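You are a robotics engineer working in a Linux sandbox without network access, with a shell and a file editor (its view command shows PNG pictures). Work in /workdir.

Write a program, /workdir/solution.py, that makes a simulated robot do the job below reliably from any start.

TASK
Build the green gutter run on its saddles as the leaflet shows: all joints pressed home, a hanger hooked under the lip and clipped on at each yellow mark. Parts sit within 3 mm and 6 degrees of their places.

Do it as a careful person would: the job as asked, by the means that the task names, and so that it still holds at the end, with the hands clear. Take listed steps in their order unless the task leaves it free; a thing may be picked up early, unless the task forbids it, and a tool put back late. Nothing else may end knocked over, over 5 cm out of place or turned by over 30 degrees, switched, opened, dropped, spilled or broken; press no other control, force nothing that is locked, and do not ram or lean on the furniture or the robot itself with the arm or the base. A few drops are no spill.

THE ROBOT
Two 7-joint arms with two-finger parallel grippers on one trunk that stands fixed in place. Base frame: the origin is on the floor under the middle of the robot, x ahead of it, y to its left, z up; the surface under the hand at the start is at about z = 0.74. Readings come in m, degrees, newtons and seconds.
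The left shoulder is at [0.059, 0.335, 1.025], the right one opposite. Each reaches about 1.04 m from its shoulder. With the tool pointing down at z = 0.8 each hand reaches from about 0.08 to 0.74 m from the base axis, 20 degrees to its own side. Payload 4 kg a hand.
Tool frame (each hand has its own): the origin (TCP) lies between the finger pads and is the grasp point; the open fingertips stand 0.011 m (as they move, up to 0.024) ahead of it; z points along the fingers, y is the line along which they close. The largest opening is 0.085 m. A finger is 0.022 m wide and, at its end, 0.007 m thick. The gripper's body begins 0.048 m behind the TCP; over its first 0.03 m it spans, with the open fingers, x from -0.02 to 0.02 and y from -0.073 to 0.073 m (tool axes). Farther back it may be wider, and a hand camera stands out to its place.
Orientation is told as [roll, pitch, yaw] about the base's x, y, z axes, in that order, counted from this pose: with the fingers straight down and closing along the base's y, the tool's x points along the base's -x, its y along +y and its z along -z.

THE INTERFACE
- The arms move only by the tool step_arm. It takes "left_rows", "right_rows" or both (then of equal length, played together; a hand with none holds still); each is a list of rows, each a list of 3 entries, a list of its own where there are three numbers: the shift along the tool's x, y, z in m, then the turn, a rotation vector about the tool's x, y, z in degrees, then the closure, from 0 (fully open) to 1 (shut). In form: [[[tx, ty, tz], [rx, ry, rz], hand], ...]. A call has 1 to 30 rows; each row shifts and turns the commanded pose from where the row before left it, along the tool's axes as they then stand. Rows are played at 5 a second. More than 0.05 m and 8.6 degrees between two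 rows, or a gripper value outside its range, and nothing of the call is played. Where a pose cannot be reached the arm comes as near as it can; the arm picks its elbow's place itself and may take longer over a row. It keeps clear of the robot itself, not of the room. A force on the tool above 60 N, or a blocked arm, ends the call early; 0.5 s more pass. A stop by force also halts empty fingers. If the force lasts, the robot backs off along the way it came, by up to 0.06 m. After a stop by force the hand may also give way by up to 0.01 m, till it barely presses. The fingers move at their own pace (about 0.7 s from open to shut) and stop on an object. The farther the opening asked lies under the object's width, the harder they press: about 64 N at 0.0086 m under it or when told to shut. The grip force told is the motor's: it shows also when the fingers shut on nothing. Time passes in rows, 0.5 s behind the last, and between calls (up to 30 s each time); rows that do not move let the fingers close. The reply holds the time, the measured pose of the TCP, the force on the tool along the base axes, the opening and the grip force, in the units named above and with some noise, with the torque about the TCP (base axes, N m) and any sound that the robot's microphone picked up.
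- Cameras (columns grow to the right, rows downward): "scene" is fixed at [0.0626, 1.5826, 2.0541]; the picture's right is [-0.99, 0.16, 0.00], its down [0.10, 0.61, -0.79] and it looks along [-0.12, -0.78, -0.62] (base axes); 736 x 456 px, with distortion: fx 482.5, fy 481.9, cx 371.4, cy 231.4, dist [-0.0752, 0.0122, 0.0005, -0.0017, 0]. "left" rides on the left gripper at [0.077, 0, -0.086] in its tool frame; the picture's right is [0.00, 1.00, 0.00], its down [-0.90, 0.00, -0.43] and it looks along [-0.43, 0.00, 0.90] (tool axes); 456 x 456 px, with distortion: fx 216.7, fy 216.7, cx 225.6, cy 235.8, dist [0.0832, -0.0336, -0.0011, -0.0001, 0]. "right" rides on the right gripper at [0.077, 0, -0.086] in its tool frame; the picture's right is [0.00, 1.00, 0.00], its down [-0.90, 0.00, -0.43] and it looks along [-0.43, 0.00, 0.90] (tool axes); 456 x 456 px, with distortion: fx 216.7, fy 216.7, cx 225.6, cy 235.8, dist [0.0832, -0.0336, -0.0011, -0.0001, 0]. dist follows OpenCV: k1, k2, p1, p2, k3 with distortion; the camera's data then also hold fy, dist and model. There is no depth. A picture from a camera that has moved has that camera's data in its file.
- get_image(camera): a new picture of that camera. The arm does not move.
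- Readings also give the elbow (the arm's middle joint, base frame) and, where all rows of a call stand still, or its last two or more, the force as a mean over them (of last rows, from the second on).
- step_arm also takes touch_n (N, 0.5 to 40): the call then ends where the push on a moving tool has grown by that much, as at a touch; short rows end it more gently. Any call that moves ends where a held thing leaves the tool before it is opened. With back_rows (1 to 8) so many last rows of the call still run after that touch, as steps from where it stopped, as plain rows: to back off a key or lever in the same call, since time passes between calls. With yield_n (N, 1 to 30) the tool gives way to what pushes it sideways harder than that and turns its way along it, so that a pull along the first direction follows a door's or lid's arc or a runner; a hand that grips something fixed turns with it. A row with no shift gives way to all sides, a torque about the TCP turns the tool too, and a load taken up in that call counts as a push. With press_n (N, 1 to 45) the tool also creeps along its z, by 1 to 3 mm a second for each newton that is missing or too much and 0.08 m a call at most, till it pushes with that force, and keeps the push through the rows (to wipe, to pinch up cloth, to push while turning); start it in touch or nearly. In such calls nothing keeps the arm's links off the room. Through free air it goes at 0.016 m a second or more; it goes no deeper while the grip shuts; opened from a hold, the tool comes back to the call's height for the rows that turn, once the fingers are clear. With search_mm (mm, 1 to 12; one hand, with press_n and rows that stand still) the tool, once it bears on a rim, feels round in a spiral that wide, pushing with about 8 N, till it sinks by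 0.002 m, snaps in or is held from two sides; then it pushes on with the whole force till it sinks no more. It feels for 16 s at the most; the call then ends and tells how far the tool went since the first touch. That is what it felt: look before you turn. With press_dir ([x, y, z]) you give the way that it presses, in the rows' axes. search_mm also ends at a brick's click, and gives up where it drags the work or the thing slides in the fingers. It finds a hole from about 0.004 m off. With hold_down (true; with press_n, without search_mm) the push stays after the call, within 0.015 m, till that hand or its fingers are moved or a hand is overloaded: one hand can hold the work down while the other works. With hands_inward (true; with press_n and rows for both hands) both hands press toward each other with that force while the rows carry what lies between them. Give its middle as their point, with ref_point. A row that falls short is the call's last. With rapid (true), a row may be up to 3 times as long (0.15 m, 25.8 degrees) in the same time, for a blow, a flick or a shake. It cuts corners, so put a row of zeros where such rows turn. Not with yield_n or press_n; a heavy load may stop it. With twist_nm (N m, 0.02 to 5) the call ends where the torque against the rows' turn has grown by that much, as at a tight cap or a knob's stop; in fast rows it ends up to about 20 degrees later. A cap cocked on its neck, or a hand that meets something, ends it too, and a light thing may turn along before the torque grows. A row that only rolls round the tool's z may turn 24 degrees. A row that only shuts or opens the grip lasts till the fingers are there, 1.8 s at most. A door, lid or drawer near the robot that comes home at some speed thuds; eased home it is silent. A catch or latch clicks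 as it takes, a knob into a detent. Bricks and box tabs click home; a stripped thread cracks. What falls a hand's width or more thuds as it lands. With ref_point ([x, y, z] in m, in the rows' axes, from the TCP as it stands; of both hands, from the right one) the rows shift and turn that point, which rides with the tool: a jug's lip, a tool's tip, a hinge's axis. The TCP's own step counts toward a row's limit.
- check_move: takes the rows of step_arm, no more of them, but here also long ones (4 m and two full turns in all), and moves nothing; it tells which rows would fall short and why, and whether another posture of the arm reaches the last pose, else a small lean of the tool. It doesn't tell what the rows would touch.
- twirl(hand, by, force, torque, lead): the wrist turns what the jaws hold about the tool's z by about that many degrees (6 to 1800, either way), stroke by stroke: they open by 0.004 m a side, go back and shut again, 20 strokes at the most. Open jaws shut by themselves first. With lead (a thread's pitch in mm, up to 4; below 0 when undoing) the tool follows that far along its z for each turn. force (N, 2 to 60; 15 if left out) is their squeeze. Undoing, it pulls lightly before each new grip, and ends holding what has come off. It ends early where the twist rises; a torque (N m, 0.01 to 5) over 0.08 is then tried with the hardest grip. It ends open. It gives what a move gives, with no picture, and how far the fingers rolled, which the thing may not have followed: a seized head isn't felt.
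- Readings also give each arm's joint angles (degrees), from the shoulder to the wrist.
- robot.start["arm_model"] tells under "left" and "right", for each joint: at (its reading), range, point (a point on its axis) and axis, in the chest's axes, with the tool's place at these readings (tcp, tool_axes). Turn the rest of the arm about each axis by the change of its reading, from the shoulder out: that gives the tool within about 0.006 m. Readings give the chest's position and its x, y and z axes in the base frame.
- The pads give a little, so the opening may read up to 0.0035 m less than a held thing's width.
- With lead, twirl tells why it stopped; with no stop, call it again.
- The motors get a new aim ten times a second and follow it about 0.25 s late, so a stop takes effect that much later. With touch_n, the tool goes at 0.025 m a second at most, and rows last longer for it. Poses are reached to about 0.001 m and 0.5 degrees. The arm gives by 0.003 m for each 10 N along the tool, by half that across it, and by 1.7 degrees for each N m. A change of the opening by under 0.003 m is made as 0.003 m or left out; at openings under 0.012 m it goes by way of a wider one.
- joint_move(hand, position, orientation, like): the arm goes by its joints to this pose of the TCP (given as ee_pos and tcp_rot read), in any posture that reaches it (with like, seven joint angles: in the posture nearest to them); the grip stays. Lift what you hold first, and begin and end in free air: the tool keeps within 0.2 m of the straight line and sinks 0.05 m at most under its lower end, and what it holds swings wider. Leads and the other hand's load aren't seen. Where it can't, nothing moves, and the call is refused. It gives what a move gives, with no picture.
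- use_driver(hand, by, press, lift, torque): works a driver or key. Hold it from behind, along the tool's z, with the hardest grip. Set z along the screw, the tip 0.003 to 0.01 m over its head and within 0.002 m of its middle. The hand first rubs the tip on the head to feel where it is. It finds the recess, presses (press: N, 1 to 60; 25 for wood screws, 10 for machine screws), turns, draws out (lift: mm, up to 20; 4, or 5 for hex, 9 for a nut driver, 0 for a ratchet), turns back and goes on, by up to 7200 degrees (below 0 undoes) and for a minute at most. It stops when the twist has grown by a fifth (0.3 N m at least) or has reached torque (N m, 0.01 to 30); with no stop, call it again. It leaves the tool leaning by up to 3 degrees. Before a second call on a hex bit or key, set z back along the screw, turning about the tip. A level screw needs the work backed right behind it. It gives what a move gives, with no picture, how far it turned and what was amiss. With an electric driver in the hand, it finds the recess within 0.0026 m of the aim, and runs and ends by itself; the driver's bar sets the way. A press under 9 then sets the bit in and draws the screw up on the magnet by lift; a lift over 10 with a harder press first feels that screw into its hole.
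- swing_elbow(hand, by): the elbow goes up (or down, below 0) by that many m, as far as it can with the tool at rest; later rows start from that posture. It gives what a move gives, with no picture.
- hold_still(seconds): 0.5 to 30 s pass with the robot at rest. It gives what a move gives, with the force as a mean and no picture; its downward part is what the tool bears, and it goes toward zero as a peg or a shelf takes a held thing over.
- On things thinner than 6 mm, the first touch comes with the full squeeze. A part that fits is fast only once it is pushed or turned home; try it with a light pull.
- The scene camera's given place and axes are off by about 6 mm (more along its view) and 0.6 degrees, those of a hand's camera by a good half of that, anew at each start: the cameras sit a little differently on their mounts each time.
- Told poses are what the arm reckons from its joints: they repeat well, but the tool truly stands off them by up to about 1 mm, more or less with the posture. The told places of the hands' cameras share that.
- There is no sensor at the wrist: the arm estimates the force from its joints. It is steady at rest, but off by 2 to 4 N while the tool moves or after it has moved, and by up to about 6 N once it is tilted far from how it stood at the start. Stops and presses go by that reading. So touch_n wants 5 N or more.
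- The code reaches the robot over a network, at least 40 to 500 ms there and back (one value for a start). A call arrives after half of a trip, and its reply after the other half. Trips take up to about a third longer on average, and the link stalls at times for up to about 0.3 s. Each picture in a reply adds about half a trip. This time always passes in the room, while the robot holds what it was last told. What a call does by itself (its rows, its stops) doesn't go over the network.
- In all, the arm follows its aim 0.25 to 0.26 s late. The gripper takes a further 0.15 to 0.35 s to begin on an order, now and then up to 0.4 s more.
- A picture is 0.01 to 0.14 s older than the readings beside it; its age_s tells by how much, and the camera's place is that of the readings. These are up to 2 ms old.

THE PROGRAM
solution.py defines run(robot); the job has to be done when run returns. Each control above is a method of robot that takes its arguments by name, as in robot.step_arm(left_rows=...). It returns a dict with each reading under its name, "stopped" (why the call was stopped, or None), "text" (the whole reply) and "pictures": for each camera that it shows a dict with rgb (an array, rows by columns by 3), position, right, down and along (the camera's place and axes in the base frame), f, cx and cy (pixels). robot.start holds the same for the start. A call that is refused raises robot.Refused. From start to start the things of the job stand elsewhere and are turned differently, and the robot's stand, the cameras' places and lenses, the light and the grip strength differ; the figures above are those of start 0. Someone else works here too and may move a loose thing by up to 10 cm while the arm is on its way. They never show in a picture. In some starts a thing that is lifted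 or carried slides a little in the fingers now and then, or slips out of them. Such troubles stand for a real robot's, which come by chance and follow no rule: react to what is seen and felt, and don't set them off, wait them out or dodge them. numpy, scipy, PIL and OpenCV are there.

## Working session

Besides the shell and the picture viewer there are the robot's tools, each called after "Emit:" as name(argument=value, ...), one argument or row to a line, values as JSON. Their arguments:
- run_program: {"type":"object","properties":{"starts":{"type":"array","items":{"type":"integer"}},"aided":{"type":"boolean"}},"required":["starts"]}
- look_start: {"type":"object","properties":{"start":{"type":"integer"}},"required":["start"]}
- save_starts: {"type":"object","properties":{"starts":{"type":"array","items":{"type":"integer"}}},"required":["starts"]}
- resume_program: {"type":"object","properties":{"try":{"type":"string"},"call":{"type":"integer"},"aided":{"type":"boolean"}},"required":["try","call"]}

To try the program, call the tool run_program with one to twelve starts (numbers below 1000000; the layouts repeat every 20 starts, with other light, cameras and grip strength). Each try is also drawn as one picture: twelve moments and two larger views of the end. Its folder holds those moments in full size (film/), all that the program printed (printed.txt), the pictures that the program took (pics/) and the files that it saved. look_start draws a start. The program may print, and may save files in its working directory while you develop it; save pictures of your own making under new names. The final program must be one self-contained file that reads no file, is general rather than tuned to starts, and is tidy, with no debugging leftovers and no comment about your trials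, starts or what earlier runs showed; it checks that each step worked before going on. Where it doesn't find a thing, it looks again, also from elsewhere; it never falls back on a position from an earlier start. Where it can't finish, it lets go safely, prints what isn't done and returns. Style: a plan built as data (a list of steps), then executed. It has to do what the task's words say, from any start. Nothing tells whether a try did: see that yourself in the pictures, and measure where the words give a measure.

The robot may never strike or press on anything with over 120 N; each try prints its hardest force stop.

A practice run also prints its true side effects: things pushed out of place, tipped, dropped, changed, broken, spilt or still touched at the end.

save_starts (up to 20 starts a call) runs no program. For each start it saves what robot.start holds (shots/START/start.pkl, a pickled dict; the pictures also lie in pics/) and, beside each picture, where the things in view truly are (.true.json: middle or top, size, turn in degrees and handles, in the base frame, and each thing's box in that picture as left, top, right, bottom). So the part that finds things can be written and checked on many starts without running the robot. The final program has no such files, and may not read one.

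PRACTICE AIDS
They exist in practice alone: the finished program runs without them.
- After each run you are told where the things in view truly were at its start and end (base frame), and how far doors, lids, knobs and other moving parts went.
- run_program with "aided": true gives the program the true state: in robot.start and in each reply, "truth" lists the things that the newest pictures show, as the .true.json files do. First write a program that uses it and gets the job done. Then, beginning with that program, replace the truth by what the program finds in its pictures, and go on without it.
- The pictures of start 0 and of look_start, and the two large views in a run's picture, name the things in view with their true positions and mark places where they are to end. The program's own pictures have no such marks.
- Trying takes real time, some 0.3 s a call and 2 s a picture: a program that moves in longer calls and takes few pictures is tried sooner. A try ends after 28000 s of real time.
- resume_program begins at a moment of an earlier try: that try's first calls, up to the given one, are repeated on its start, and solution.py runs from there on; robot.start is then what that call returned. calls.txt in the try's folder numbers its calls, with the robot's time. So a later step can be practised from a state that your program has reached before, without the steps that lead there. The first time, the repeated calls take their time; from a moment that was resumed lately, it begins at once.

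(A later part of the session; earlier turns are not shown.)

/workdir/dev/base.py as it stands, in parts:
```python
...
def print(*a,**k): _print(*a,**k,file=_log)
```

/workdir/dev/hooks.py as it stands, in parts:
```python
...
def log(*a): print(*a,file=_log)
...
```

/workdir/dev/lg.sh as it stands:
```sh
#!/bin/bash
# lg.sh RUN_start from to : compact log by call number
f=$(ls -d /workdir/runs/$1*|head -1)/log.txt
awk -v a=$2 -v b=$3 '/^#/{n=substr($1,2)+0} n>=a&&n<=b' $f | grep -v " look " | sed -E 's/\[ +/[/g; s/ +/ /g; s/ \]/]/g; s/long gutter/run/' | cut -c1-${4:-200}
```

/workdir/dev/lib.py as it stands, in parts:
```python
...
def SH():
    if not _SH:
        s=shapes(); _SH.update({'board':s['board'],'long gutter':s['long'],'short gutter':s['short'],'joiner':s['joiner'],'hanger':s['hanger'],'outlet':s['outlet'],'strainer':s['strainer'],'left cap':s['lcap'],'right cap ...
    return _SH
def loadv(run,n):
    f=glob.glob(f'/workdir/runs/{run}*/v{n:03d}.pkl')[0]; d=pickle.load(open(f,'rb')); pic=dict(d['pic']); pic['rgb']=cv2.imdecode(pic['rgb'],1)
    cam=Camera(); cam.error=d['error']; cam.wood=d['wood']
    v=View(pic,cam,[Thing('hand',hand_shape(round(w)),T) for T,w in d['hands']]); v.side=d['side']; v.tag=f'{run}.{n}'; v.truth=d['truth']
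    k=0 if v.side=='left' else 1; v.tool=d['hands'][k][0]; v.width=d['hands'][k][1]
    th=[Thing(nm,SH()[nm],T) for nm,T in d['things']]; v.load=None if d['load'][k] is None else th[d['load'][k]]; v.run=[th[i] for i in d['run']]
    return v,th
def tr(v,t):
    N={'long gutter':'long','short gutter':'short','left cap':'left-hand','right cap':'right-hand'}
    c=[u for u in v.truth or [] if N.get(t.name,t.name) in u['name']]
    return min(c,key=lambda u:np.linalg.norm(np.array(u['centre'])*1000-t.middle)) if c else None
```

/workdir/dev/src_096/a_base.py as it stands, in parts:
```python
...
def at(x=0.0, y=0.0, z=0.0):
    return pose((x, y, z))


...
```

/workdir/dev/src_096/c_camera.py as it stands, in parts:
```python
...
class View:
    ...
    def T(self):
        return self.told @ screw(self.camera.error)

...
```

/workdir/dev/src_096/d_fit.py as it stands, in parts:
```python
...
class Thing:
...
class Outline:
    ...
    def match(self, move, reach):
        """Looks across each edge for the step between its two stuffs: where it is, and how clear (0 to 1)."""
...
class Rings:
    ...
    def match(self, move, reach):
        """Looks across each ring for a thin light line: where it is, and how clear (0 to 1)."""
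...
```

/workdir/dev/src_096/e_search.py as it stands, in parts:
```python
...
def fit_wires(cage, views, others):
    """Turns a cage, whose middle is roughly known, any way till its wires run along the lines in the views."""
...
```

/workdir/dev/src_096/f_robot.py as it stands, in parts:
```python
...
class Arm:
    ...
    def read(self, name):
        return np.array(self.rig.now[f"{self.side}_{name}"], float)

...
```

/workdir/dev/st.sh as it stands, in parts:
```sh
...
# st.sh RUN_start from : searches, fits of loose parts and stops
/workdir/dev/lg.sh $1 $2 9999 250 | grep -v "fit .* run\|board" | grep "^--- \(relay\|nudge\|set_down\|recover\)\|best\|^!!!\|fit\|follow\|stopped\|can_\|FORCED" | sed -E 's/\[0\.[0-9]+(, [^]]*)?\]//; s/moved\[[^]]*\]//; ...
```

```bash
cd /workdir && dev/lg.sh 098_start415 305 345 210 | grep "^#\|^!!!\|^---" | sed -E 's/ real [0-9]+//' | head -30; echo ....; dev/lg.sh 098_start415 470 504 190 | grep "^#\|^!!!\|^---\|best 0.[3-9]" | sed -E 's/ real [0-9]+//; s/\[0\.[0-9]+(, [^]]*)?\]//' | tail -24
```

```text
#306 [580] R[-140.2 -549.9 250.1][-0. 0. 180.1] F[1 1 0] w85.1 d0.6 
#307 [586] L[-69. -194.2 177.7][-10.3 -0. 270.2] F[0 1 -1] w85.1 d0.7 
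#309 [591] L[-187.1 -198.9 142.4][0.1 -24.8 179.8] F[1 1 1] w85.1 d1.2 
#311 [593] L[-63.2 -199.6 177.1][-0.2 9.8 179.9] F[0 1 0] w85.1 d0.5 
#313 [597] L[-69.5 -204.6 176.6][10. -0.1 90.] F[0 1 -1] w85.1 d0.8 
#315 [614] L[-140.7 350.1 250.8][0.3 0. 180.1] F[1 2 -1] w85.1 d1.4 
#316 [618] R[-68.5 -415.2 176.9][-10. 0. 269.9] F[1 1 0] w85.1 d0.9 
#318 [623] R[-187.7 -419. 141.1][-0. -24.9 180.2] F[0 0 0] w85.1 d0.8 
#320 [626] R[-63.2 -419.9 177.2][-0.1 10. 180.1] F[1 0 2] w85.1 d0.7 
#322 [630] R[-69.3 -424.7 177.2][10.3 -0.2 89.9] F[1 2 1] w85.1 d0.4 
--- take []
--- free_up ['strainer']
--- relay ['strainer']
#324 can_pass right True [-29.2 -341.3 31.2 19.6 17.6 131.9] [-163.9 -343.5 7.3 45. -0. 270.]
#325 [652] R[-11.5 -361.6 84.7][19.8 17.7 131.8] F[1 1 2] w85.1 d0.5 
#327 [657] R[-123.8 -332.9 84.8][-0.1 -25. 180.2] F[0 0 1] w85.1 d0.4 
--- inspect []
#329 [660] L[-113.9 150.3 168.5][-0.4 -24.8 179.9] F[0 0 1] w85.1 d0.7 R[-113.5 -199.9 168.][-0. -24.8 180.] F[1 0 -1] w85.1 d0.8 
#332 [663] L[-32.3 59.8 202.][-0.3 -0.1 180.1] F[0 2 -2] w85.1 d1.4 R[-31.7 -340.3 201.4][-0. -0.1 179.9] F[0 1 1] w85.1 d1.2 
--- seek ['strainer']
#335 [669] R[-36.4 -329.1 177.7][-10.1 -0. 269.7] F[0 1 0] w85.1 d1.2 
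#337 [673] R[-154.3 -332.1 141.3][0.1 -24.9 179.7] F[0 0 0] w85.1 d1.1 
#339 [676] R[-32.3 -333.2 176.6][-0.1 10. 180.3] F[1 1 1] w85.1 d1.1 
#341 [680] R[-35.6 -338.4 177.7][10.1 0. 90.1] F[1 1 1] w85.1 d1.1 
--- free_up ['strainer']
--- relay ['strainer']
#343 can_pass left True [-58.2 -342.6 29.2 23.7 -37.4 238.4] [-163.9 -246.1 5.7 30. -0. 90.]
#344 [704] R[-140.5 -548.9 250.2][-0.3 0.1 180.] F[2 1 0] w85.1 d1.2 
#345 [708] L[-85.9 -360.4 63.8][23.7 -37.3 238.4] F[1 -2 0] w85.1 d2.9 
....
!!! put_strainer Trouble the right hand does not reach its place
--- recover []
#482 [1111] L[-32.3 59.1 200.7][0.3 0. 180.2] F[1 1 0] w84.7 d1.0 R[-25.1 -316.7 179.6][-10.7 1.9 270.9] F[1 0 2] w85.1 d0.3 
--- centre_run [6]
--- inspect []
#483 [1116] L[-113.6 151. 168.3][-0.1 -25. 179.9] F[0 -2 1] w84.7 d0.9 R[-114.6 -200.1 167.3][-0.1 -25. 180.2] F[2 0 2] w85.1 d0.8 
#486 [1119] L[-31.8 60.5 200.9][-0.3 0.2 179.6] F[2 0 -1] w84.7 d0.4 R[-32.2 -340.3 201.2][0. -0.2 180.3] F[0 0 2] w85.1 d0.8 
--- put_strainer ['strainer']
--- seek ['strainer']
#489 [1124] R[-40.6 -322.2 177.4][-10.2 0.1 270.1] F[0 0 0] w85.1 d0.4 
#491 [1129] R[-159. -327.9 140.7][0.2 -25.2 179.9] F[0 -1 2] w85.1 d0.9 
#493 [1132] R[-34.7 -327. 177.][-0.2 10.1 180.1] F[1 1 1] w85.1 d0.9 
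#495 [1135] R[-41.3 -332.5 177.5][10.1 -0.3 90.] F[1 0 2] w85.1 d0.8 
 best 0.44 n174  strainer [-45.7 -339.8 1.8] [47.8 84.2 -34.5] moved[8.5 40.3 0.3] err[2015.3 -549.8 761.8] y-108.0 t94
--- take []
--- free_up ['strainer']
--- relay ['strainer']
#497 can_pass left True [-53.5 -340.2 8.3 4. -44.9 189.5] [-163.9 -344.7 1. 0. -0. 60.]
#498 [1163] R[-139.9 -550. 250.1][0.1 0.3 180.1] F[0 0 3] w85.1 d0.5 
#499 [1167] L[-86.5 -343.2 41.5][3.7 -44.7 189.3] F[2 -3 2] w84.7 d1.9 
#501 [1168] R[-139.5 -550.3 249.7][-0.1 -0.1 179.9] F[0 -1 2] w85.1 d0.7 
#502 [1171] L[-133.5 -338.7 73.1][-0.1 -25.1 180.2] F[1 -2 1] w84.7 d0.7 
--- inspect []
#504 [1173] L[-129.4 -249.2 164.5][-4.3 -25.3 182.2] F[-4 23 -8] w84.7 d399.7 R[-120.5 -347.7 254.6][3. -15.5 178.6] F[4 -25 10] w85.1 d171.6 right hand out of reach, approached as far as th
```

```bash
cd /workdir && sed -n 268,275p runs/098_start415/calls.txt; cat > solution.py <<'EOF'
import cv2
def run(robot):
    print(robot.start['text'][:900])
    for k in range(3):
        r=robot.get_image(camera='left')
        print([(u['centre'],u.get('tilt')) for u in r.get('truth',[]) if 'strainer' in u['name']])
        r=robot.hold_still(seconds=0.5); print(r['left_gripper_width'], r['left_grasp_force'], r['clock'])
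EOF
```

```text
268 470.9 s step_arm
269 473.4 s step_arm
270 474.7 s step_arm
271 474.9 s get_image
272 477.3 s step_arm
273 479.0 s step_arm
274 480.2 s step_arm
275 482.0 s step_arm
```

Emit:
resume_program(
  try="098_start415",
  call=272,
  aided=true,
)

```text
start 415: the program ran to its end; ended at 481 s after 6 calls; force stops 0; side effects: run strainer on the floor; picture: runs/099_start415/film.png
truly, at the start (base frame, m): long green gutter middle [0.571, 0.2, 0.833], turned -90.0 degrees; hidden hanger middle [0.407, 0.19, 0.773], turned -90.0 degrees; hidden hanger middle [0.407, 0.115, 0.773], turned -90.0 degrees; hidden hanger middle [0.385, 0.043, 0.773], turned -57.0 degrees; wire leaf strainer middle [0.324, 0.411, 0.789], turned -16.0 degrees; green slip joiner middle [0.407, -0.056, 0.799], turned 0.0 degrees; short green gutter middle [0.407, -0.23, 0.797], turned 0.0 degrees; green left-hand end cap middle [0.572, 0.467, 0.8], turned -180.0 degrees; green right-hand end cap middle [0.572, -0.265, 0.8], turned 0.0 degrees; drop outlet middle [0.37, 0.303, 0.768], turned 36.0 degrees; clip middle [0.438, 0.077, 0.774], turned to -6.0 degrees (shut -6.0, open 25.0); gutter kit board middle [0.5, 0.1, 0.768], turned -90.0 degrees
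truly, at the end (base frame, m): long green gutter middle [0.572, 0.2, 0.833], turned -90.0 degrees; hidden hanger middle [0.575, 0.125, 0.871], turned -90.0 degrees; hidden hanger middle [0.575, -0.064, 0.87], turned -90.0 degrees; hidden hanger middle [0.575, 0.314, 0.87], turned -90.0 degrees; green slip joiner middle [0.572, 0.039, 0.831], turned 0.0 degrees; short green gutter middle [0.573, -0.057, 0.833], turned 0.0 degrees; green left-hand end cap middle [0.572, 0.467, 0.8], turned 180.0 degrees; green right-hand end cap middle [0.572, -0.266, 0.8], turned 0.0 degrees; clip middle [0.639, -0.064, 0.87], turned to -1.4 degrees (shut -6.0, open 25.0); gutter kit board middle [0.5, 0.1, 0.768], turned -90.0 degrees; orange crew t-shirt middle [0.833, -0.203, 0.784], its own corners (two of the hem, then the upper outer ends) [[0.927, -0.195, 0.743], [0.823, -0.222, 0.742], [0.914, -0.074, 0.752], [0.902, -0.262, 0.741]], the middle of its top edge [0.723, -0.171, 0.744], 12% lying open
truly, parts that move: clip turns from -6 (shut) to 25 (open) degrees: -6 at the start, -6 to -1.4 on the way, -1.4 at the end
clock: 477.3
left_ee_pos: [0.3469, 0.3797, 0.8079]
left_tcp_rot: [0.1, 9.3, 134.3]
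left_wrist_force: [-0.9, 0.1, 2.6]
left_torque: [0.04, -0.08, 0.01]
left_gripper_width: 0.0557
left_grasp_force: 1.7
left_joint angles: [-18.6, 23.3, 0.6, 138.2, -31.3, 16.9, 94.7]
left_elbow: [0.216, 0.3881, 1.4112]
right_ee_pos: [0.5362, -0.1388, 0.989]
right_tcp_rot: [0.1, 0.1, -179.7]
right_wrist_force: [-1.8, 0.1, 0.9]
right_torque: [0.0, -0.19, 0.03]
right_gripper_width: 0.0
right_grasp_force: 47.1
right_joint angles: [1.8, 34.8, -35.8, 75.5, 20.3, 76.0, -37.2]
right_elbow: [0.2972, -0.329, 1.3721]
left joints allow a turn about the tool's z of: [190.0, -320.0]
chest position: [0.0001, 0.0001, 1.0248]
chest axes: [[1.0, 0.0002, 0.0], [-0.0002, 1.0, 0.0], [0.0, 0.0, 1.0]]
stopped in row 4 (left hand): the held thing left the tool; the commanded pose is now the measured one
[([0.232, 0.41, 0.671], 178)]
0.0532 0.2 478.7
[([-1.448, 0.41, 0.115], 25)]
0.0532 0.0 480.0
[([-1.488, 0.41, 0.028], 86)]
0.0532 0.1 481.4
```

```bash
cd /workdir; grep -n -B7 "^!!! seek Trouble the right hand does not" runs/098_start415/log.txt | grep -v " look \| fit " | sed -E 's/\[ +/[/g; s/ +/ /g' | cut -c1-260 | head -16; grep -n "^48[0-2] \|^47[89] " runs/098_start415/joints.txt | cut -c1-140; cat dev/off.py; cat dev/lib.py | head -50
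```

```text
679---- seek ['strainer'] real 1601
680-#480 [1106] R[-15.5 -333.5 203.6][-0.8 1.9 181.1] F[1 -1 1] w85.1 d18.3 
681-#481 [1110] R[-25.2 -316.8 179.3][-10.8 2. 270.9] F[1 0 2] w85.1 d16.5 
682:!!! seek Trouble the right hand does not reach its place
--
892---- seek ['strainer'] real 2051
893-#612 [1467] L[-154. 11.9 249.5][-0. 0.1 180.1] F[-1 0 0] w85.1 d338.7 
894-#613 [1471] R[-52.4 -406.5 252.9][-10.1 5.2 270.3] F[1 -1 2] w85.1 d105.7 
895:!!! seek Trouble the right hand does not reach its place
375:480 right [ 14.7  35.1 -12.8  68.6   7.4  79.2 -25.9] [ 294.  -274.1 1370. ] [-1.6 -2.9  1.4]
376:481 right [ 13.7  42.  -30.6  66.1  27.1  85.8  47.7] [ 332.8 -270.  1340. ] [-1.3 -1.6  1.8]
377:482 left [  5.1  26.5  -5.2  82.8   2.8  70.8 -10.9] [ 246.9  319.  1401.9] [1.2 2.3 1.4]
378:482 right [ 13.7  42.  -30.6  66.1  27.1  85.8  47.7] [ 332. -270. 1340.] [-1.2 -1.5  1.8]
exec(open('/workdir/dev/lib.py').read())
class FakeRobot:
    class Refused(Exception): pass
    def __init__(self):
        self.start=pickle.load(open(sorted(glob.glob('/workdir/shots/*/start.pkl'))[0],'rb'))
def loadjob(f):
    job=Job(FakeRobot()); d=pickle.load(open(f,'rb')); job.G=d['G']
    for t,T in zip((job.board,job.long,*job.parts),d['things']): t.T=T
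    for p,s in zip(job.parts,d['seats']): p.seat=s
    job.run+=[job.parts[i] for i in d['run']]; job.home=d['home']; job.marks=d['marks']
    return job
import glob,pickle,time,sys,os
os.chdir('/workdir')
for _f in sorted(glob.glob('/workdir/src/[a-y]_*.py')): exec(compile(open(_f).read(),_f,'exec'),globals())
np.set_printoptions(suppress=True,precision=2,linewidth=170)
def truth(T,name): return [t for t in T if name in t['name']]
def tile(ims,cols,out='/workdir/pics/m.png'):
    h=max(i.shape[0] for i in ims);w=max(i.shape[1] for i in ims);rows=(len(ims)+cols-1)//cols
    M=np.zeros((h*rows,w*cols,3),np.uint8)
    for k,i in enumerate(ims): M[k//cols*h:k//cols*h+i.shape[0],k%cols*w:k%cols*w+i.shape[1]]=i
    cv2.imwrite(out,M)
import functools
hand_shape=functools.lru_cache(None)(hand_shape)
def shapes(): return dict(long=gutter_shape(LONG,HOLE),short=gutter_shape(SHORT),joiner=joiner_shape(),lcap=cap_shape(-1),rcap=cap_shape(1),hanger=hanger_shape(),outlet=outlet_shape(),strainer=strainer_shape(),board=board_shape())
def true_things(T,S):
    out=[]
    for t in T:
        n=t['name']; c=np.array(t['centre'])*1000; yaw=t.get('yaw',0)
        if 'long' in n: out.append(Thing('long',S['long'],pose(c)@turn('z',yaw+90)@at(0,0,-45)))
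        elif 'short' in n: out.append(Thing('short',S['short'],pose(c)@turn('z',yaw)@at(0,0,-45)))
        elif 'joiner' in n: out.append(Thing('joiner',S['joiner'],pose(c)@turn('z',yaw)@at(0,0,-43)))
        elif 'left-hand' in n: out.append(Thing('lcap',S['lcap'],pose(c)@at(0,7,-43)))
        elif 'right-hand' in n: out.append(Thing('rcap',S['rcap'],pose(c)@at(0,-7,-43)))
        elif 'hanger' in n: out.append(Thing('hanger',S['hanger'],pose(c)@turn('z',yaw+90)@at(0,0,-21)))
        elif 'outlet' in n: out.append(Thing('outlet',S['outlet'],pose(c)@at(0,0,-16.5)))
        elif 'strainer' in n: out.append(Thing('strainer',S['strainer'],pose(c)@at(0,0,-37.5)))
    return out
def handthings(hands): return [Thing('hand',hand_shape(round(w)),pose(p,R)) for p,R,w in hands]
def load_survey(f,S):
    d=pickle.load(open(f,'rb')); G=d['G']; cf=f.replace('.pkl','_cal.pkl')
    cams=pickle.load(open(cf,'rb')) if os.path.exists(cf) else {}
    views=[]; out={}
    for side in ('left','right'):
        cam=Camera(); vs=[View(v['pic'],cam,handthings(v['hands'])) for v in d['views'] if v['side']==side]
        if side in cams: cam.error,z=cams[side]
        else:
            xs,ys=np.meshgrid(np.arange(-245,105.),np.arange(-545,345.),indexing='ij'); grid=np.stack([xs+G[0],ys+G[1],0*xs],-1)
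            z=calibrate(cam,vs[1:],grid,752.)
        out[side]=(cam.error,z); cam.level=z
        for i,v in enumerate(vs): v.side=side; v.tag=f'{side[0]}{i}'
        views+=vs
    pickle.dump(out,open(cf,'wb'))
    T=list(d['start'])
    for v in d['views']:
        for t in v['truth'] or []:
            if not any(t['name']==u['name'] and t['centre']==u['centre'] for u in T): T.append(t)
    th=true_things(T,S); th.append(Thing('board',S['board'],at(round(G[0]/10)*10,G[1],788)))
    return views,th,G
PAL=np.array([(60,140,200),(0,160,0),(130,110,110),(255,200,200),(255,0,255),(255,255,255),(0,0,0),(0,255,255),(0,0,160),(70,70,70)],np.uint8)
def render(view,things,step=1):
    u,v=np.meshgrid(np.arange(0,456,step),np.arange(0,456,step)); rays=view.rays(np.stack([u,v],-1))*100
```

```bash
cd /workdir && (dev/lg.sh 098_start415 468 481 330; echo; dev/lg.sh 098_start415 600 613 330) | grep "^#\|^--- " | sed -E 's/ real [0-9]+//' | cut -c1-250
```

```text
#468 [1084] R[-1.6 -233.5 50.9][0.1 -0.1 270.1] F[0 0 2] w20.0 d3.0 stopped in row 3 (right hand): the force on the tool changed by as much as was asked; the 
#469 [1089] R[16.4 -169.2 40.][1. -2.1 269.2] F[-23 -14 9] w19.1 d14.4 
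#470 [1091] R[25. -164.6 128.4][0.1 -0.1 270.1] F[1 -1 1] w20.0 d13.5 
#471 [1092] L[64.4 70.3 69.6][-0.2 -0.2 270.2] F[0 1 0] w18.0 d0.8 
#472 [1094] L[64.6 70.1 140.][-0.2 -0.2 270.2] F[0 -1 -2] w18.0 d0.7 
#473 [1096] L[64.5 70.4 139.6][-0.2 -0.2 270.2] F[0 -1 -2] w84.7 d0.4 
--- inspect []
#474 [1100] L[-114.5 149.2 168.][0.4 -24.9 180.] F[1 -2 0] w84.7 d1.0 R[-100.7 -196.6 170.5][-0.4 -23.1 181.] F[0 0 0] w20.0 d14.2 
#477 [1103] L[-32.2 59. 200.9][0.3 0. 180.2] F[2 1 0] w84.7 d1.1 R[-15.2 -333.9 203.5][-0.8 2. 181.] F[1 -1 1] w20.0 d18.5 
--- seek ['strainer']
#480 [1106] R[-15.5 -333.5 203.6][-0.8 1.9 181.1] F[1 -1 1] w85.1 d18.3 
#481 [1110] R[-25.2 -316.8 179.3][-10.8 2. 270.9] F[1 0 2] w85.1 d16.5 
--- recover []
#600 [1448] R[-140.9 -549.6 248.2][0.1 -0.1 180.] F[1 0 1] w84.7 d1.7 
#601 [1452] L[-98.6 -342.6 54.][3.2 -44.9 190.2] F[0 -1 1] w85.1 d1.0 
#603 [1454] R[-139.6 -548.8 250.5][0.1 -0.1 179.9] F[0 0 1] w85.1 d1.3 
#604 [1456] L[-133.9 -337.9 74.3][-0.2 -24.9 180.2] F[0 -1 0] w85.1 d0.6 
--- inspect []
#606 [1459] L[-127.8 -178.8 166.][-3.8 -25.4 181.5] F[-4 15 -5] w85.1 d329.4 R[-116.1 -279.5 252.7][2.5 -19.9 178.9] F[3 -17 6] w84.7 d116.5 right hand out of reach, approached as far as the arm can: row 8 (row 
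#609 [1462] L[-47.1 -279.1 201.][0.1 -0. 179.8] F[0 0 0] w85.1 d339.7 R[-35.8 -412.2 274.8][0.2 5.1 179.6] F[1 -1 1] w85.1 d103.7 
--- seek ['strainer']
#612 [1467] L[-154. 11.9 249.5][-0. 0.1 180.1] F[-1 0 0] w85.1 d338.7 
#613 [1471] R[-52.4 -406.5 252.9][-10.1 5.2 270.3] F[1 -1 2] w85.1 d105.7 
--- recover []
```

```bash
cd /workdir && sed -n 50,100p dev/lib.py; for d in runs/09[0-8]*; do grep -H -B1 "best 0\.\(3[6-9]\|[4-9]\).* strainer" $d/log.txt 2>/dev/null | tr '\n' ' ' | sed -E 's#runs/##g; s/\[ +/[/g; s/ +/ /g' >/dev/null; done; python3 - <<'EOF'
import glob,re
for f in sorted(glob.glob('/workdir/runs/09[0-8]*/log.txt')):
    last=None; seek=False
    for l in open(f):
        m=re.match(r'#(\d+) look',l)
        if m: last=int(m[1])
        if l.startswith('---'): seek='seek' in l and 'strainer' in l
        m=re.match(r' +best (\S+) .*strainer.*err\[([^]]*)\]',l)
        if m and seek and float(m[1])>0.33: print(f.split('/')[3],last,m[1],m[2].split(),end=' | ')
EOF
```

```text
    u,v=np.meshgrid(np.arange(0,456,step),np.arange(0,456,step)); rays=view.rays(np.stack([u,v],-1))*100
    st=np.concatenate([cast(view.T[:3,3],r,things+view.near)[0] for r in np.array_split(rays,20)])
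    return st.reshape(u.shape)
def overlay(view,things,s=2,box=None,match=False,only=None,gain=1.0,edges=()):
    x0,y0,x1,y1=box or (0,0,456,456)
    im=cv2.resize((255*(view.rgb[y0:y1,x0:x1,::-1]/255)**(1/gain)).astype(np.uint8),None,fx=s,fy=s,interpolation=cv2.INTER_CUBIC)
    def dot(uv,c,r=1):
        for p in uv: cv2.circle(im,tuple(np.round(((p-(x0,y0)+0.5)*s-0.5)*8).astype(int)),int(r*8),c,-1,cv2.LINE_AA,3)
    for t in things:
        if only and t.name not in only: continue
        o=Outline(view,t,[x for x in things if x is not t])
        if not len(o.points): continue
        p=view.pixels(o.points)
        if match:
            uv,c=o.match(np.eye(4),2); ok=(c>0.4)&(np.linalg.norm(uv-p,axis=1)<1); dot(p[ok],(0,255,255),0.6); dot(p[~ok],(0,0,255),0.6)
        else: dot(p,(0,0,255),0.6)
    for t in edges: dot(view.pixels(apply(t.T,t.shape.edge)).clip(-50,500),(255,255,0),0.5)
    cv2.putText(im,getattr(view,'tag',''),(4,16),0,0.55,(0,255,255),1)
    return im
def load_close(f,views,side=None):
    d=pickle.load(open(f,'rb')); p=np.array(d['pic']['position'])*1000
    r=d.get('read',{})
    if side is None:
        side=min(('left','right'),key=lambda s:np.linalg.norm(np.array(r[s+'_ee_pos'])*1000-p)) if 'left_ee_pos' in r else None
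    v=View(d['pic'],next(v.camera for v in views if v.side==(side or 'left'))); v.side=side; v.tag=f.split('/')[-1][:-4]; v.truth=d.get('truth')
    E=np.eye(4); E[:3,:3]=np.array([[0,1,0],[-0.9026,0,-0.4305],[-0.4305,0,0.9026]]).T; E[:3,3]=(77,0,-86)
    v.tool=v.told@inv(E); v.near=[Thing('hand',hand_shape(85),v.tool)]
    return v
def around(view,t,pad=12):
    uv=view.pixels(apply(t.T,t.shape.cloud)); a=(uv.min(0)-pad).clip(0,456).astype(int); b=(uv.max(0)+pad).clip(0,456).astype(int); return (a[0],a[1],b[0],b[1])
def zoom(view,th,t,size=600,**k):
    b=around(view,t); s=size/max(b[2]-b[0],b[3]-b[1]); return overlay(view,th,s,b,**k)
SIDE4=dict(h_s0='left',h_s1='left',h_top='left',j_top='right',j_y90='right',j_y90b='right',l_end='right',l_end2='left',l_top='left',lc_top='left',o_s1='left',o_s2='left',rc_in='right',rc_in2='right',rc_out='right',rc_top='right',s_end0='right',s_end1='right',sad_top='right',w_s='left',w_top='left')

# ---- v-files of runs
_SH={}
def SH():
    if not _SH:
        s=shapes(); _SH.update({'board':s['board'],'long gutter':s['long'],'short gutter':s['short'],'joiner':s['joiner'],'hanger':s['hanger'],'outlet':s['outlet'],'strainer':s['strainer'],'left cap':s['lcap'],'right cap':s['rcap']})
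    return _SH
def loadv(run,n):
    f=glob.glob(f'/workdir/runs/{run}*/v{n:03d}.pkl')[0]; d=pickle.load(open(f,'rb')); pic=dict(d['pic']); pic['rgb']=cv2.imdecode(pic['rgb'],1)
    cam=Camera(); cam.error=d['error']; cam.wood=d['wood']
    v=View(pic,cam,[Thing('hand',hand_shape(round(w)),T) for T,w in d['hands']]); v.side=d['side']; v.tag=f'{run}.{n}'; v.truth=d['truth']
    k=0 if v.side=='left' else 1; v.tool=d['hands'][k][0]; v.width=d['hands'][k][1]
    th=[Thing(nm,SH()[nm],T) for nm,T in d['things']]; v.load=None if d['load'][k] is None else th[d['load'][k]]; v.run=[th[i] for i in d['run']]
    return v,th
def tr(v,t):
    N={'long gutter':'long','short gutter':'short','left cap':'left-hand','right cap':'right-hand'}
    c=[u for u in v.truth or [] if N.get(t.name,t.name) in u['name']]
    return min(c,key=lambda u:np.linalg.norm(np.array(u['centre'])*1000-t.middle)) if c else None
090_start333 277 0.36 ['-3.9', '-8.4', '-29.'] | 090_start333 277 0.54 ['-0.4', '2.5', '3.2'] | 090_start333 299 0.48 ['4.1', '-12.3', '-30.'] | 090_start333 299 0.56 ['-0.5', '1.9', '1.2'] | 090_start333 321 0.40 ['-0.8', '-9.7', '-30.'] | 090_start333 321 0.50 ['4.1', '-10.4', '-25.8'] | 090_start333 342 0.44 ['-1.8', '-8.4', '-30.'] | 090_start333 342 0.57 ['-1.2', '-6.2', '-22.5'] | 090_start333 364 0.48 ['-2.7', '-9.6', '-30.'] | 090_start333 364 0.52 ['-1.', '-1.4', '-2.2'] | 090_start333 386 0.47 ['-0.8', '-9.2', '-30.'] | 090_start333 386 0.51 ['0.5', '-1.5', '-38.5'] | 090_start333 407 0.38 ['4.5', '-11.', '-30.'] | 090_start333 407 0.53 ['4.1', '-6.7', '-18.7'] | 090_start333 429 0.41 ['4.6', '-9.5', '-30.'] | 090_start333 429 0.56 ['6.7', '-8.9', '-39.1'] | 090_start333 451 0.39 ['3.4', '-10.1', '-30.'] | 090_start333 451 0.51 ['0.9', '-12.3', '-14.'] | 090_start333 472 0.42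 ['2.6', '-10.2', '-29.'] | 090_start333 472 0.55 ['2.6', '-6.5', '-15.2'] | 090_start333 493 0.45 ['3.5', '-10.9', '-29.'] | 090_start333 493 0.53 ['3.1', '-6.6', '-14.1'] | 090_start333 522 0.38 ['3.5', '-11.', '-29.'] | 090_start333 522 0.56 ['2.6', '-6.5', '-14.9'] | 090_start333 544 0.42 ['3.9', '-12.1', '-29.'] | 090_start333 544 0.57 ['2.7', '-5.8', '-14.7'] | 090_start333 565 0.44 ['4.', '-14.2', '-29.'] | 090_start333 565 0.53 ['6.9', '-0.4', '-21.2'] | 090_start333 586 0.43 ['2.7', '-11.4', '-29.'] | 090_start333 586 0.55 ['2.7', '-6.9', '-13.6'] | 090_start333 607 0.43 ['1.', '-9.5', '-30.'] | 090_start333 607 0.53 ['8.7', '-7.', '-33.6'] | 090_start333 629 0.43 ['2.5', '-14.2', '-29.'] | 090_start333 629 0.52 ['1.8', '-4.9', '-12.6'] | 090_start333 651 0.45 ['3.2', '-2.2', '-29.'] | 090_start333 651 0.53 ['5.9', '-5.5', '-14.5'] | 090_start333 672 0.41 ['1.6', '-11.7', '-29.'] | 090_start333 672 0.58 ['0.9', '-6.1', '-12.3'] | 090_start333 694 0.38 ['1.7', '-10.4', '-29.'] | 090_start333 694 0.53 ['-0.6', '-1.', '-0.9'] | 090_start333 716 0.40 ['0.4', '-10.2', '-29.'] | 090_start333 716 0.58 ['0.4', '-5.1', '-15.1'] | 090_start333 770 0.38 ['0.4', '-10.', '-29.'] | 090_start333 770 0.52 ['2.2', '4.5', '-36.8'] | 090_start333 792 0.41 ['0.8', '-11.', '-29.'] | 090_start333 792 0.52 ['4.5', '-5.5', '-11.5'] | 090_start333 813 0.43 ['1.4', '-13.4', '-29.'] | 090_start333 813 0.58 ['0.5', '-5.', '-14.5'] | 090_start333 835 0.41 ['1.6', '-10.8', '-29.'] | 090_start333 835 0.61 ['2.8', '-12.', '-32.5'] | 090_start333 857 0.45 ['2.8', '-15.8', '-29.'] | 090_start333 857 0.52 ['8.8', '-11.5', '-36.3'] | 090_start333 879 0.42 ['0.3', '-9.8', '-29.'] | 090_start333 879 0.56 ['0.5', '-5.', '-13.4'] | 090_start333 901 0.45 ['-0.', '-1.4', '-29.'] | 090_start333 901 0.55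 ['3.7', '-4.2', '-10.8'] | 090_start333 923 0.40 ['1.5', '-13.1', '-29.'] | 090_start333 923 0.53 ['0.7', '-5.3', '-13.6'] | 090_start333 945 0.37 ['2.', '-15.', '-29.'] | 090_start333 945 0.54 ['4.3', '-5.5', '-11.6'] | 090_start333 967 0.41 ['1.9', '-10.8', '-29.'] | 090_start333 967 0.55 ['4.', '-5.8', '-12.7'] | 090_start333 995 0.44 ['1.5', '-13.', '-29.'] | 090_start333 995 0.52 ['0.1', '-5.', '-14.7'] | 090_start333 1016 0.40 ['1.5', '-12.7', '-29.'] | 090_start333 1016 0.58 ['0.6', '-9.5', '-43.7'] | 090_start333 1038 0.44 ['0.6', '-14.7', '-29.'] | 090_start333 1038 0.54 ['3.7', '-4.5', '-7.5'] | 090_start333 1060 0.35 ['-1.3', '-5.6', '-29.'] | 090_start333 1060 0.53 ['6.2', '-3.3', '-13.3'] | 090_start333 1081 0.42 ['-3.2', '-4.8', '-29.'] | 090_start333 1081 0.52 ['2.', '-3.5', '-12.5'] | 090_start333 1102 0.40 ['-0.1', '-10.1', '-29.'] | 090_start333 1102 0.51 ['0.2', '-4.6', '-13.9'] | 090_start333 1124 0.45 ['0.9', '-12.4', '-29.'] | 090_start333 1124 0.53 ['8.', '-11.3', '-32.2'] | 091_start333 277 0.42 ['-3.7', '-8.1', '-29.'] | 091_start333 277 0.55 ['-3.8', '-4.', '-8.6'] | 092_start333 277 0.47 ['-2.2', '2.4', '-29.'] | 092_start333 277 0.56 ['-3.5', '2.4', '3.3'] | 092_start333 308 0.43 ['-4.6', '-4.9', '-29.'] | 092_start333 308 0.56 ['-4.4', '5.8', '-14.'] | 092_start333 338 0.44 ['-5.5', '-11.8', '-29.'] | 092_start333 338 0.53 ['-3.', '0.5', '2.2'] | 092_start333 368 0.46 ['2.3', '6.3', '-29.'] | 092_start333 368 0.52 ['1.2', '1.3', '-5.8'] | 092_start333 398 0.43 ['-2.7', '-12.5', '-29.'] | 092_start333 398 0.56 ['-1.4', '1.9', '0.7'] | 092_start333 428 0.39 ['-2.1', '-3.2', '-29.'] | 092_start333 428 0.56 ['-0.6', '1.7', '0.7'] | 092_start333 457 0.47 ['0.3', '3.3', '-29.'] | 092_start333 457 0.58 ['-2.', '-0.9', '0.3'] | 092_start333 487 0.48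 ['-2.9', '-8.', '-29.'] | 092_start333 487 0.59 ['-0.4', '1.7', '4.4'] | 092_start333 517 0.41 ['1.1', '-7.3', '-29.'] | 092_start333 517 0.56 ['2.5', '-1.3', '1.2'] | 092_start333 547 0.42 ['3.7', '-5.4', '-29.'] | 092_start333 547 0.61 ['2.2', '-1.2', '1.4'] | 092_start333 577 0.46 ['1.1', '-6.8', '-29.'] | 092_start333 577 0.56 ['0.5', '-4.5', '-0.7'] | 093_start333 277 0.47 ['-1.9', '3.5', '-29.'] | 093_start333 277 0.55 ['0.8', '2.2', '2.9'] | 093_start333 308 0.37 ['-2.9', '-9.2', '-30.'] | 093_start333 308 0.52 ['-4.1', '4.5', '-3.5'] | 093_start333 340 0.44 ['0.8', '3.9', '-30.'] | 093_start333 340 0.53 ['-1.6', '-6.5', '-3.9'] | 093_start333 370 0.44 ['-2.5', '-7.1', '-29.'] | 093_start333 370 0.51 ['6.', '-0.6', '-24.8'] | 093_start333 400 0.43 ['6.8', '-5.1', '-41.'] | 093_start333 400 0.74 ['-0.9', '-0.6', '-0.5'] | 093_start333 431 0.46 ['-3.2', '2.7', '-30.'] | 093_start333 431 0.55 ['-2.6', '-0.5', '-1.4'] | 094_start333 277 0.45 ['-0.9', '3.9', '-29.'] | 094_start333 277 0.54 ['-0.8', '2.7', '3.'] | 094_start333 307 0.44 ['2.3', '-8.7', '-30.'] | 094_start333 307 0.55 ['-0.1', '-7.2', '-13.'] | 094_start333 338 0.45 ['-1.2', '-12.5', '-30.'] | 094_start333 338 0.56 ['-1.8', '-1.9', '-1.6'] | 094_start333 367 0.51 ['-1.2', '-4.', '-21.'] | 094_start333 367 0.79 ['0.1', '-1.2', '-0.4'] | 095_start343 49 0.50 ['-6.8', '-1.2', '9.4'] | 095_start343 49 0.65 ['1.3', '-2.2', '1.3'] | 095_start343 78 0.50 ['-2.7', '1.7', '9.4'] | 095_start343 78 0.59 ['0.7', '1.8', '-3.4'] | 095_start343 107 0.80 ['0.7', '0.3', '0.4'] | 095_start343 107 0.81 ['0.7', '0.3', '0.5'] | 095_start344 49 0.51 ['-2.9', '-5.9', '8.9'] | 095_start344 49 0.58 ['0.6', '-0.3', '3.4'] | 095_start348 52 0.42 ['-0.3', '-1.8', '1.1'] | 095_start348 52 0.58 ['-0.2', '-5.2', '12.3'] | 095_start348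 82 0.44 ['-1.6', '1.5', '10.1'] | 095_start348 82 0.57 ['2.3', '7.6', '2.4'] | 095_start348 112 0.73 ['0.4', '1.', '1.1'] | 095_start348 112 0.74 ['0.4', '1.', '0.7'] | 097_start400 354 0.49 ['-1.7', '-1.8', '-20.9'] | 097_start400 354 0.81 ['-0.', '0.2', '-1.'] | 098_start415 323 0.38 ['2014.4', '-552.2', '757.1'] | 098_start415 342 0.41 ['2016.8', '-548.1', '761.'] | 098_start415 397 0.42 ['2012.6', '-546.5', '762.'] | 098_start415 417 0.41 ['2010.1', '-549.1', '771.8'] | 098_start415 437 0.44 ['2015.2', '-549.3', '762.4'] | 098_start415 458 0.39 ['2016.', '-547.3', '766.'] | 098_start415 496 0.44 ['2015.3', '-549.8', '761.8'] | 098_start415 526 0.39 ['2016.4', '-547.5', '765.'] | 098_start415 557 0.39 ['2009.6', '-547.6', '774.'] | 098_start415 578 0.40 ['2016.4', '-546.2', '766.2'] | 098_start415 598 0.47 ['2014.', '-548.3', '763.5'] | 098_start415 628 0.42 ['2016.7', '-546.2', '762.4'] | 098_start415 648 0.44 ['2015.6', '-547.3', '763.'] | 098_start415 667 0.35 ['2014.4', '-541.3', '729.6'] | 
```

```bash
cd /workdir && cat > /tmp/t.py <<'EOF'
exec(open('/workdir/dev/lib.py').read())
import re
def case(run,last):
    ns=sorted(int(f[-7:-4]) for f in glob.glob(f'/workdir/runs/{run}/v???.pkl')); i=ns.index(last); vs=[loadv(run,n) for n in ns[i-3:i+1]]
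    L=open(f'/workdir/runs/{run}/log.txt').read().split(f'#{last} look')[1].split('\n#')[0]
    best=max(re.findall(r'best (\S+) .*strainer \[([^]]*)\]',L)); th=[t for t in vs[-1][1] if t.name!='strainer']
    G=np.r_[np.round(th[1].T[:2,3]/10)*10,788]
    s=Thing('strainer',SH()['strainer'],at(*(np.array(best[1].split(),float)+G-SH()['strainer'].middle)))
    fit_wires(s,[v for v,_ in vs],th); sc=fit_wires.all[0].max(); u=tr(vs[-1][0],s)
    print(run,last,best[0],'wires %.2f'%sc,(s.middle-np.array(u['centre'])*1000).round() if u else None)
for r,ls in (('098_start415',(323,342,437,496,598)),('090_start333',(277,321,386)),('093_start333',(370,400)),('095_start343',(49,78,107)),('095_start344',(49,)),('095_start348',(52,82)),('097_start400',(354,))):
    for l in ls: case(r,l)
EOF
python3 /tmp/t.py
```

```text
098_start415 323 0.38 wires 0.09 [2028. -542.  776.]
098_start415 342 0.41 wires 0.07 [2016. -548.  770.]
098_start415 437 0.44 wires 0.08 [2016. -549.  761.]
098_start415 496 0.44 wires 0.07 [2015. -550.  763.]
098_start415 598 0.47 wires 0.08 [2016. -548.  757.]
090_start333 277 0.54 wires 0.31 [ 1. -1.  0.]
090_start333 321 0.50 wires 0.26 [-1. -1. -4.]
090_start333 386 0.51 wires 0.16 [ -3.  -9. -14.]
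093_start333 370 0.51 wires 0.30 [-4. -1. -2.]
093_start333 400 0.74 wires 0.44 [-1. -1.  0.]
095_start343 49 0.65 wires 0.48 [0. 0. 0.]
095_start343 78 0.59 wires 0.40 [0. 0. 1.]
095_start343 107 0.81 wires 0.53 [1. 0. 1.]
095_start344 49 0.58 wires 0.41 [0. 2. 1.]
095_start348 52 0.58 wires 0.42 [-1.  0.  1.]
095_start348 82 0.57 wires 0.31 [-0.  1.  1.]
097_start400 354 0.81 wires 0.52 [-0.  0. -1.]
```

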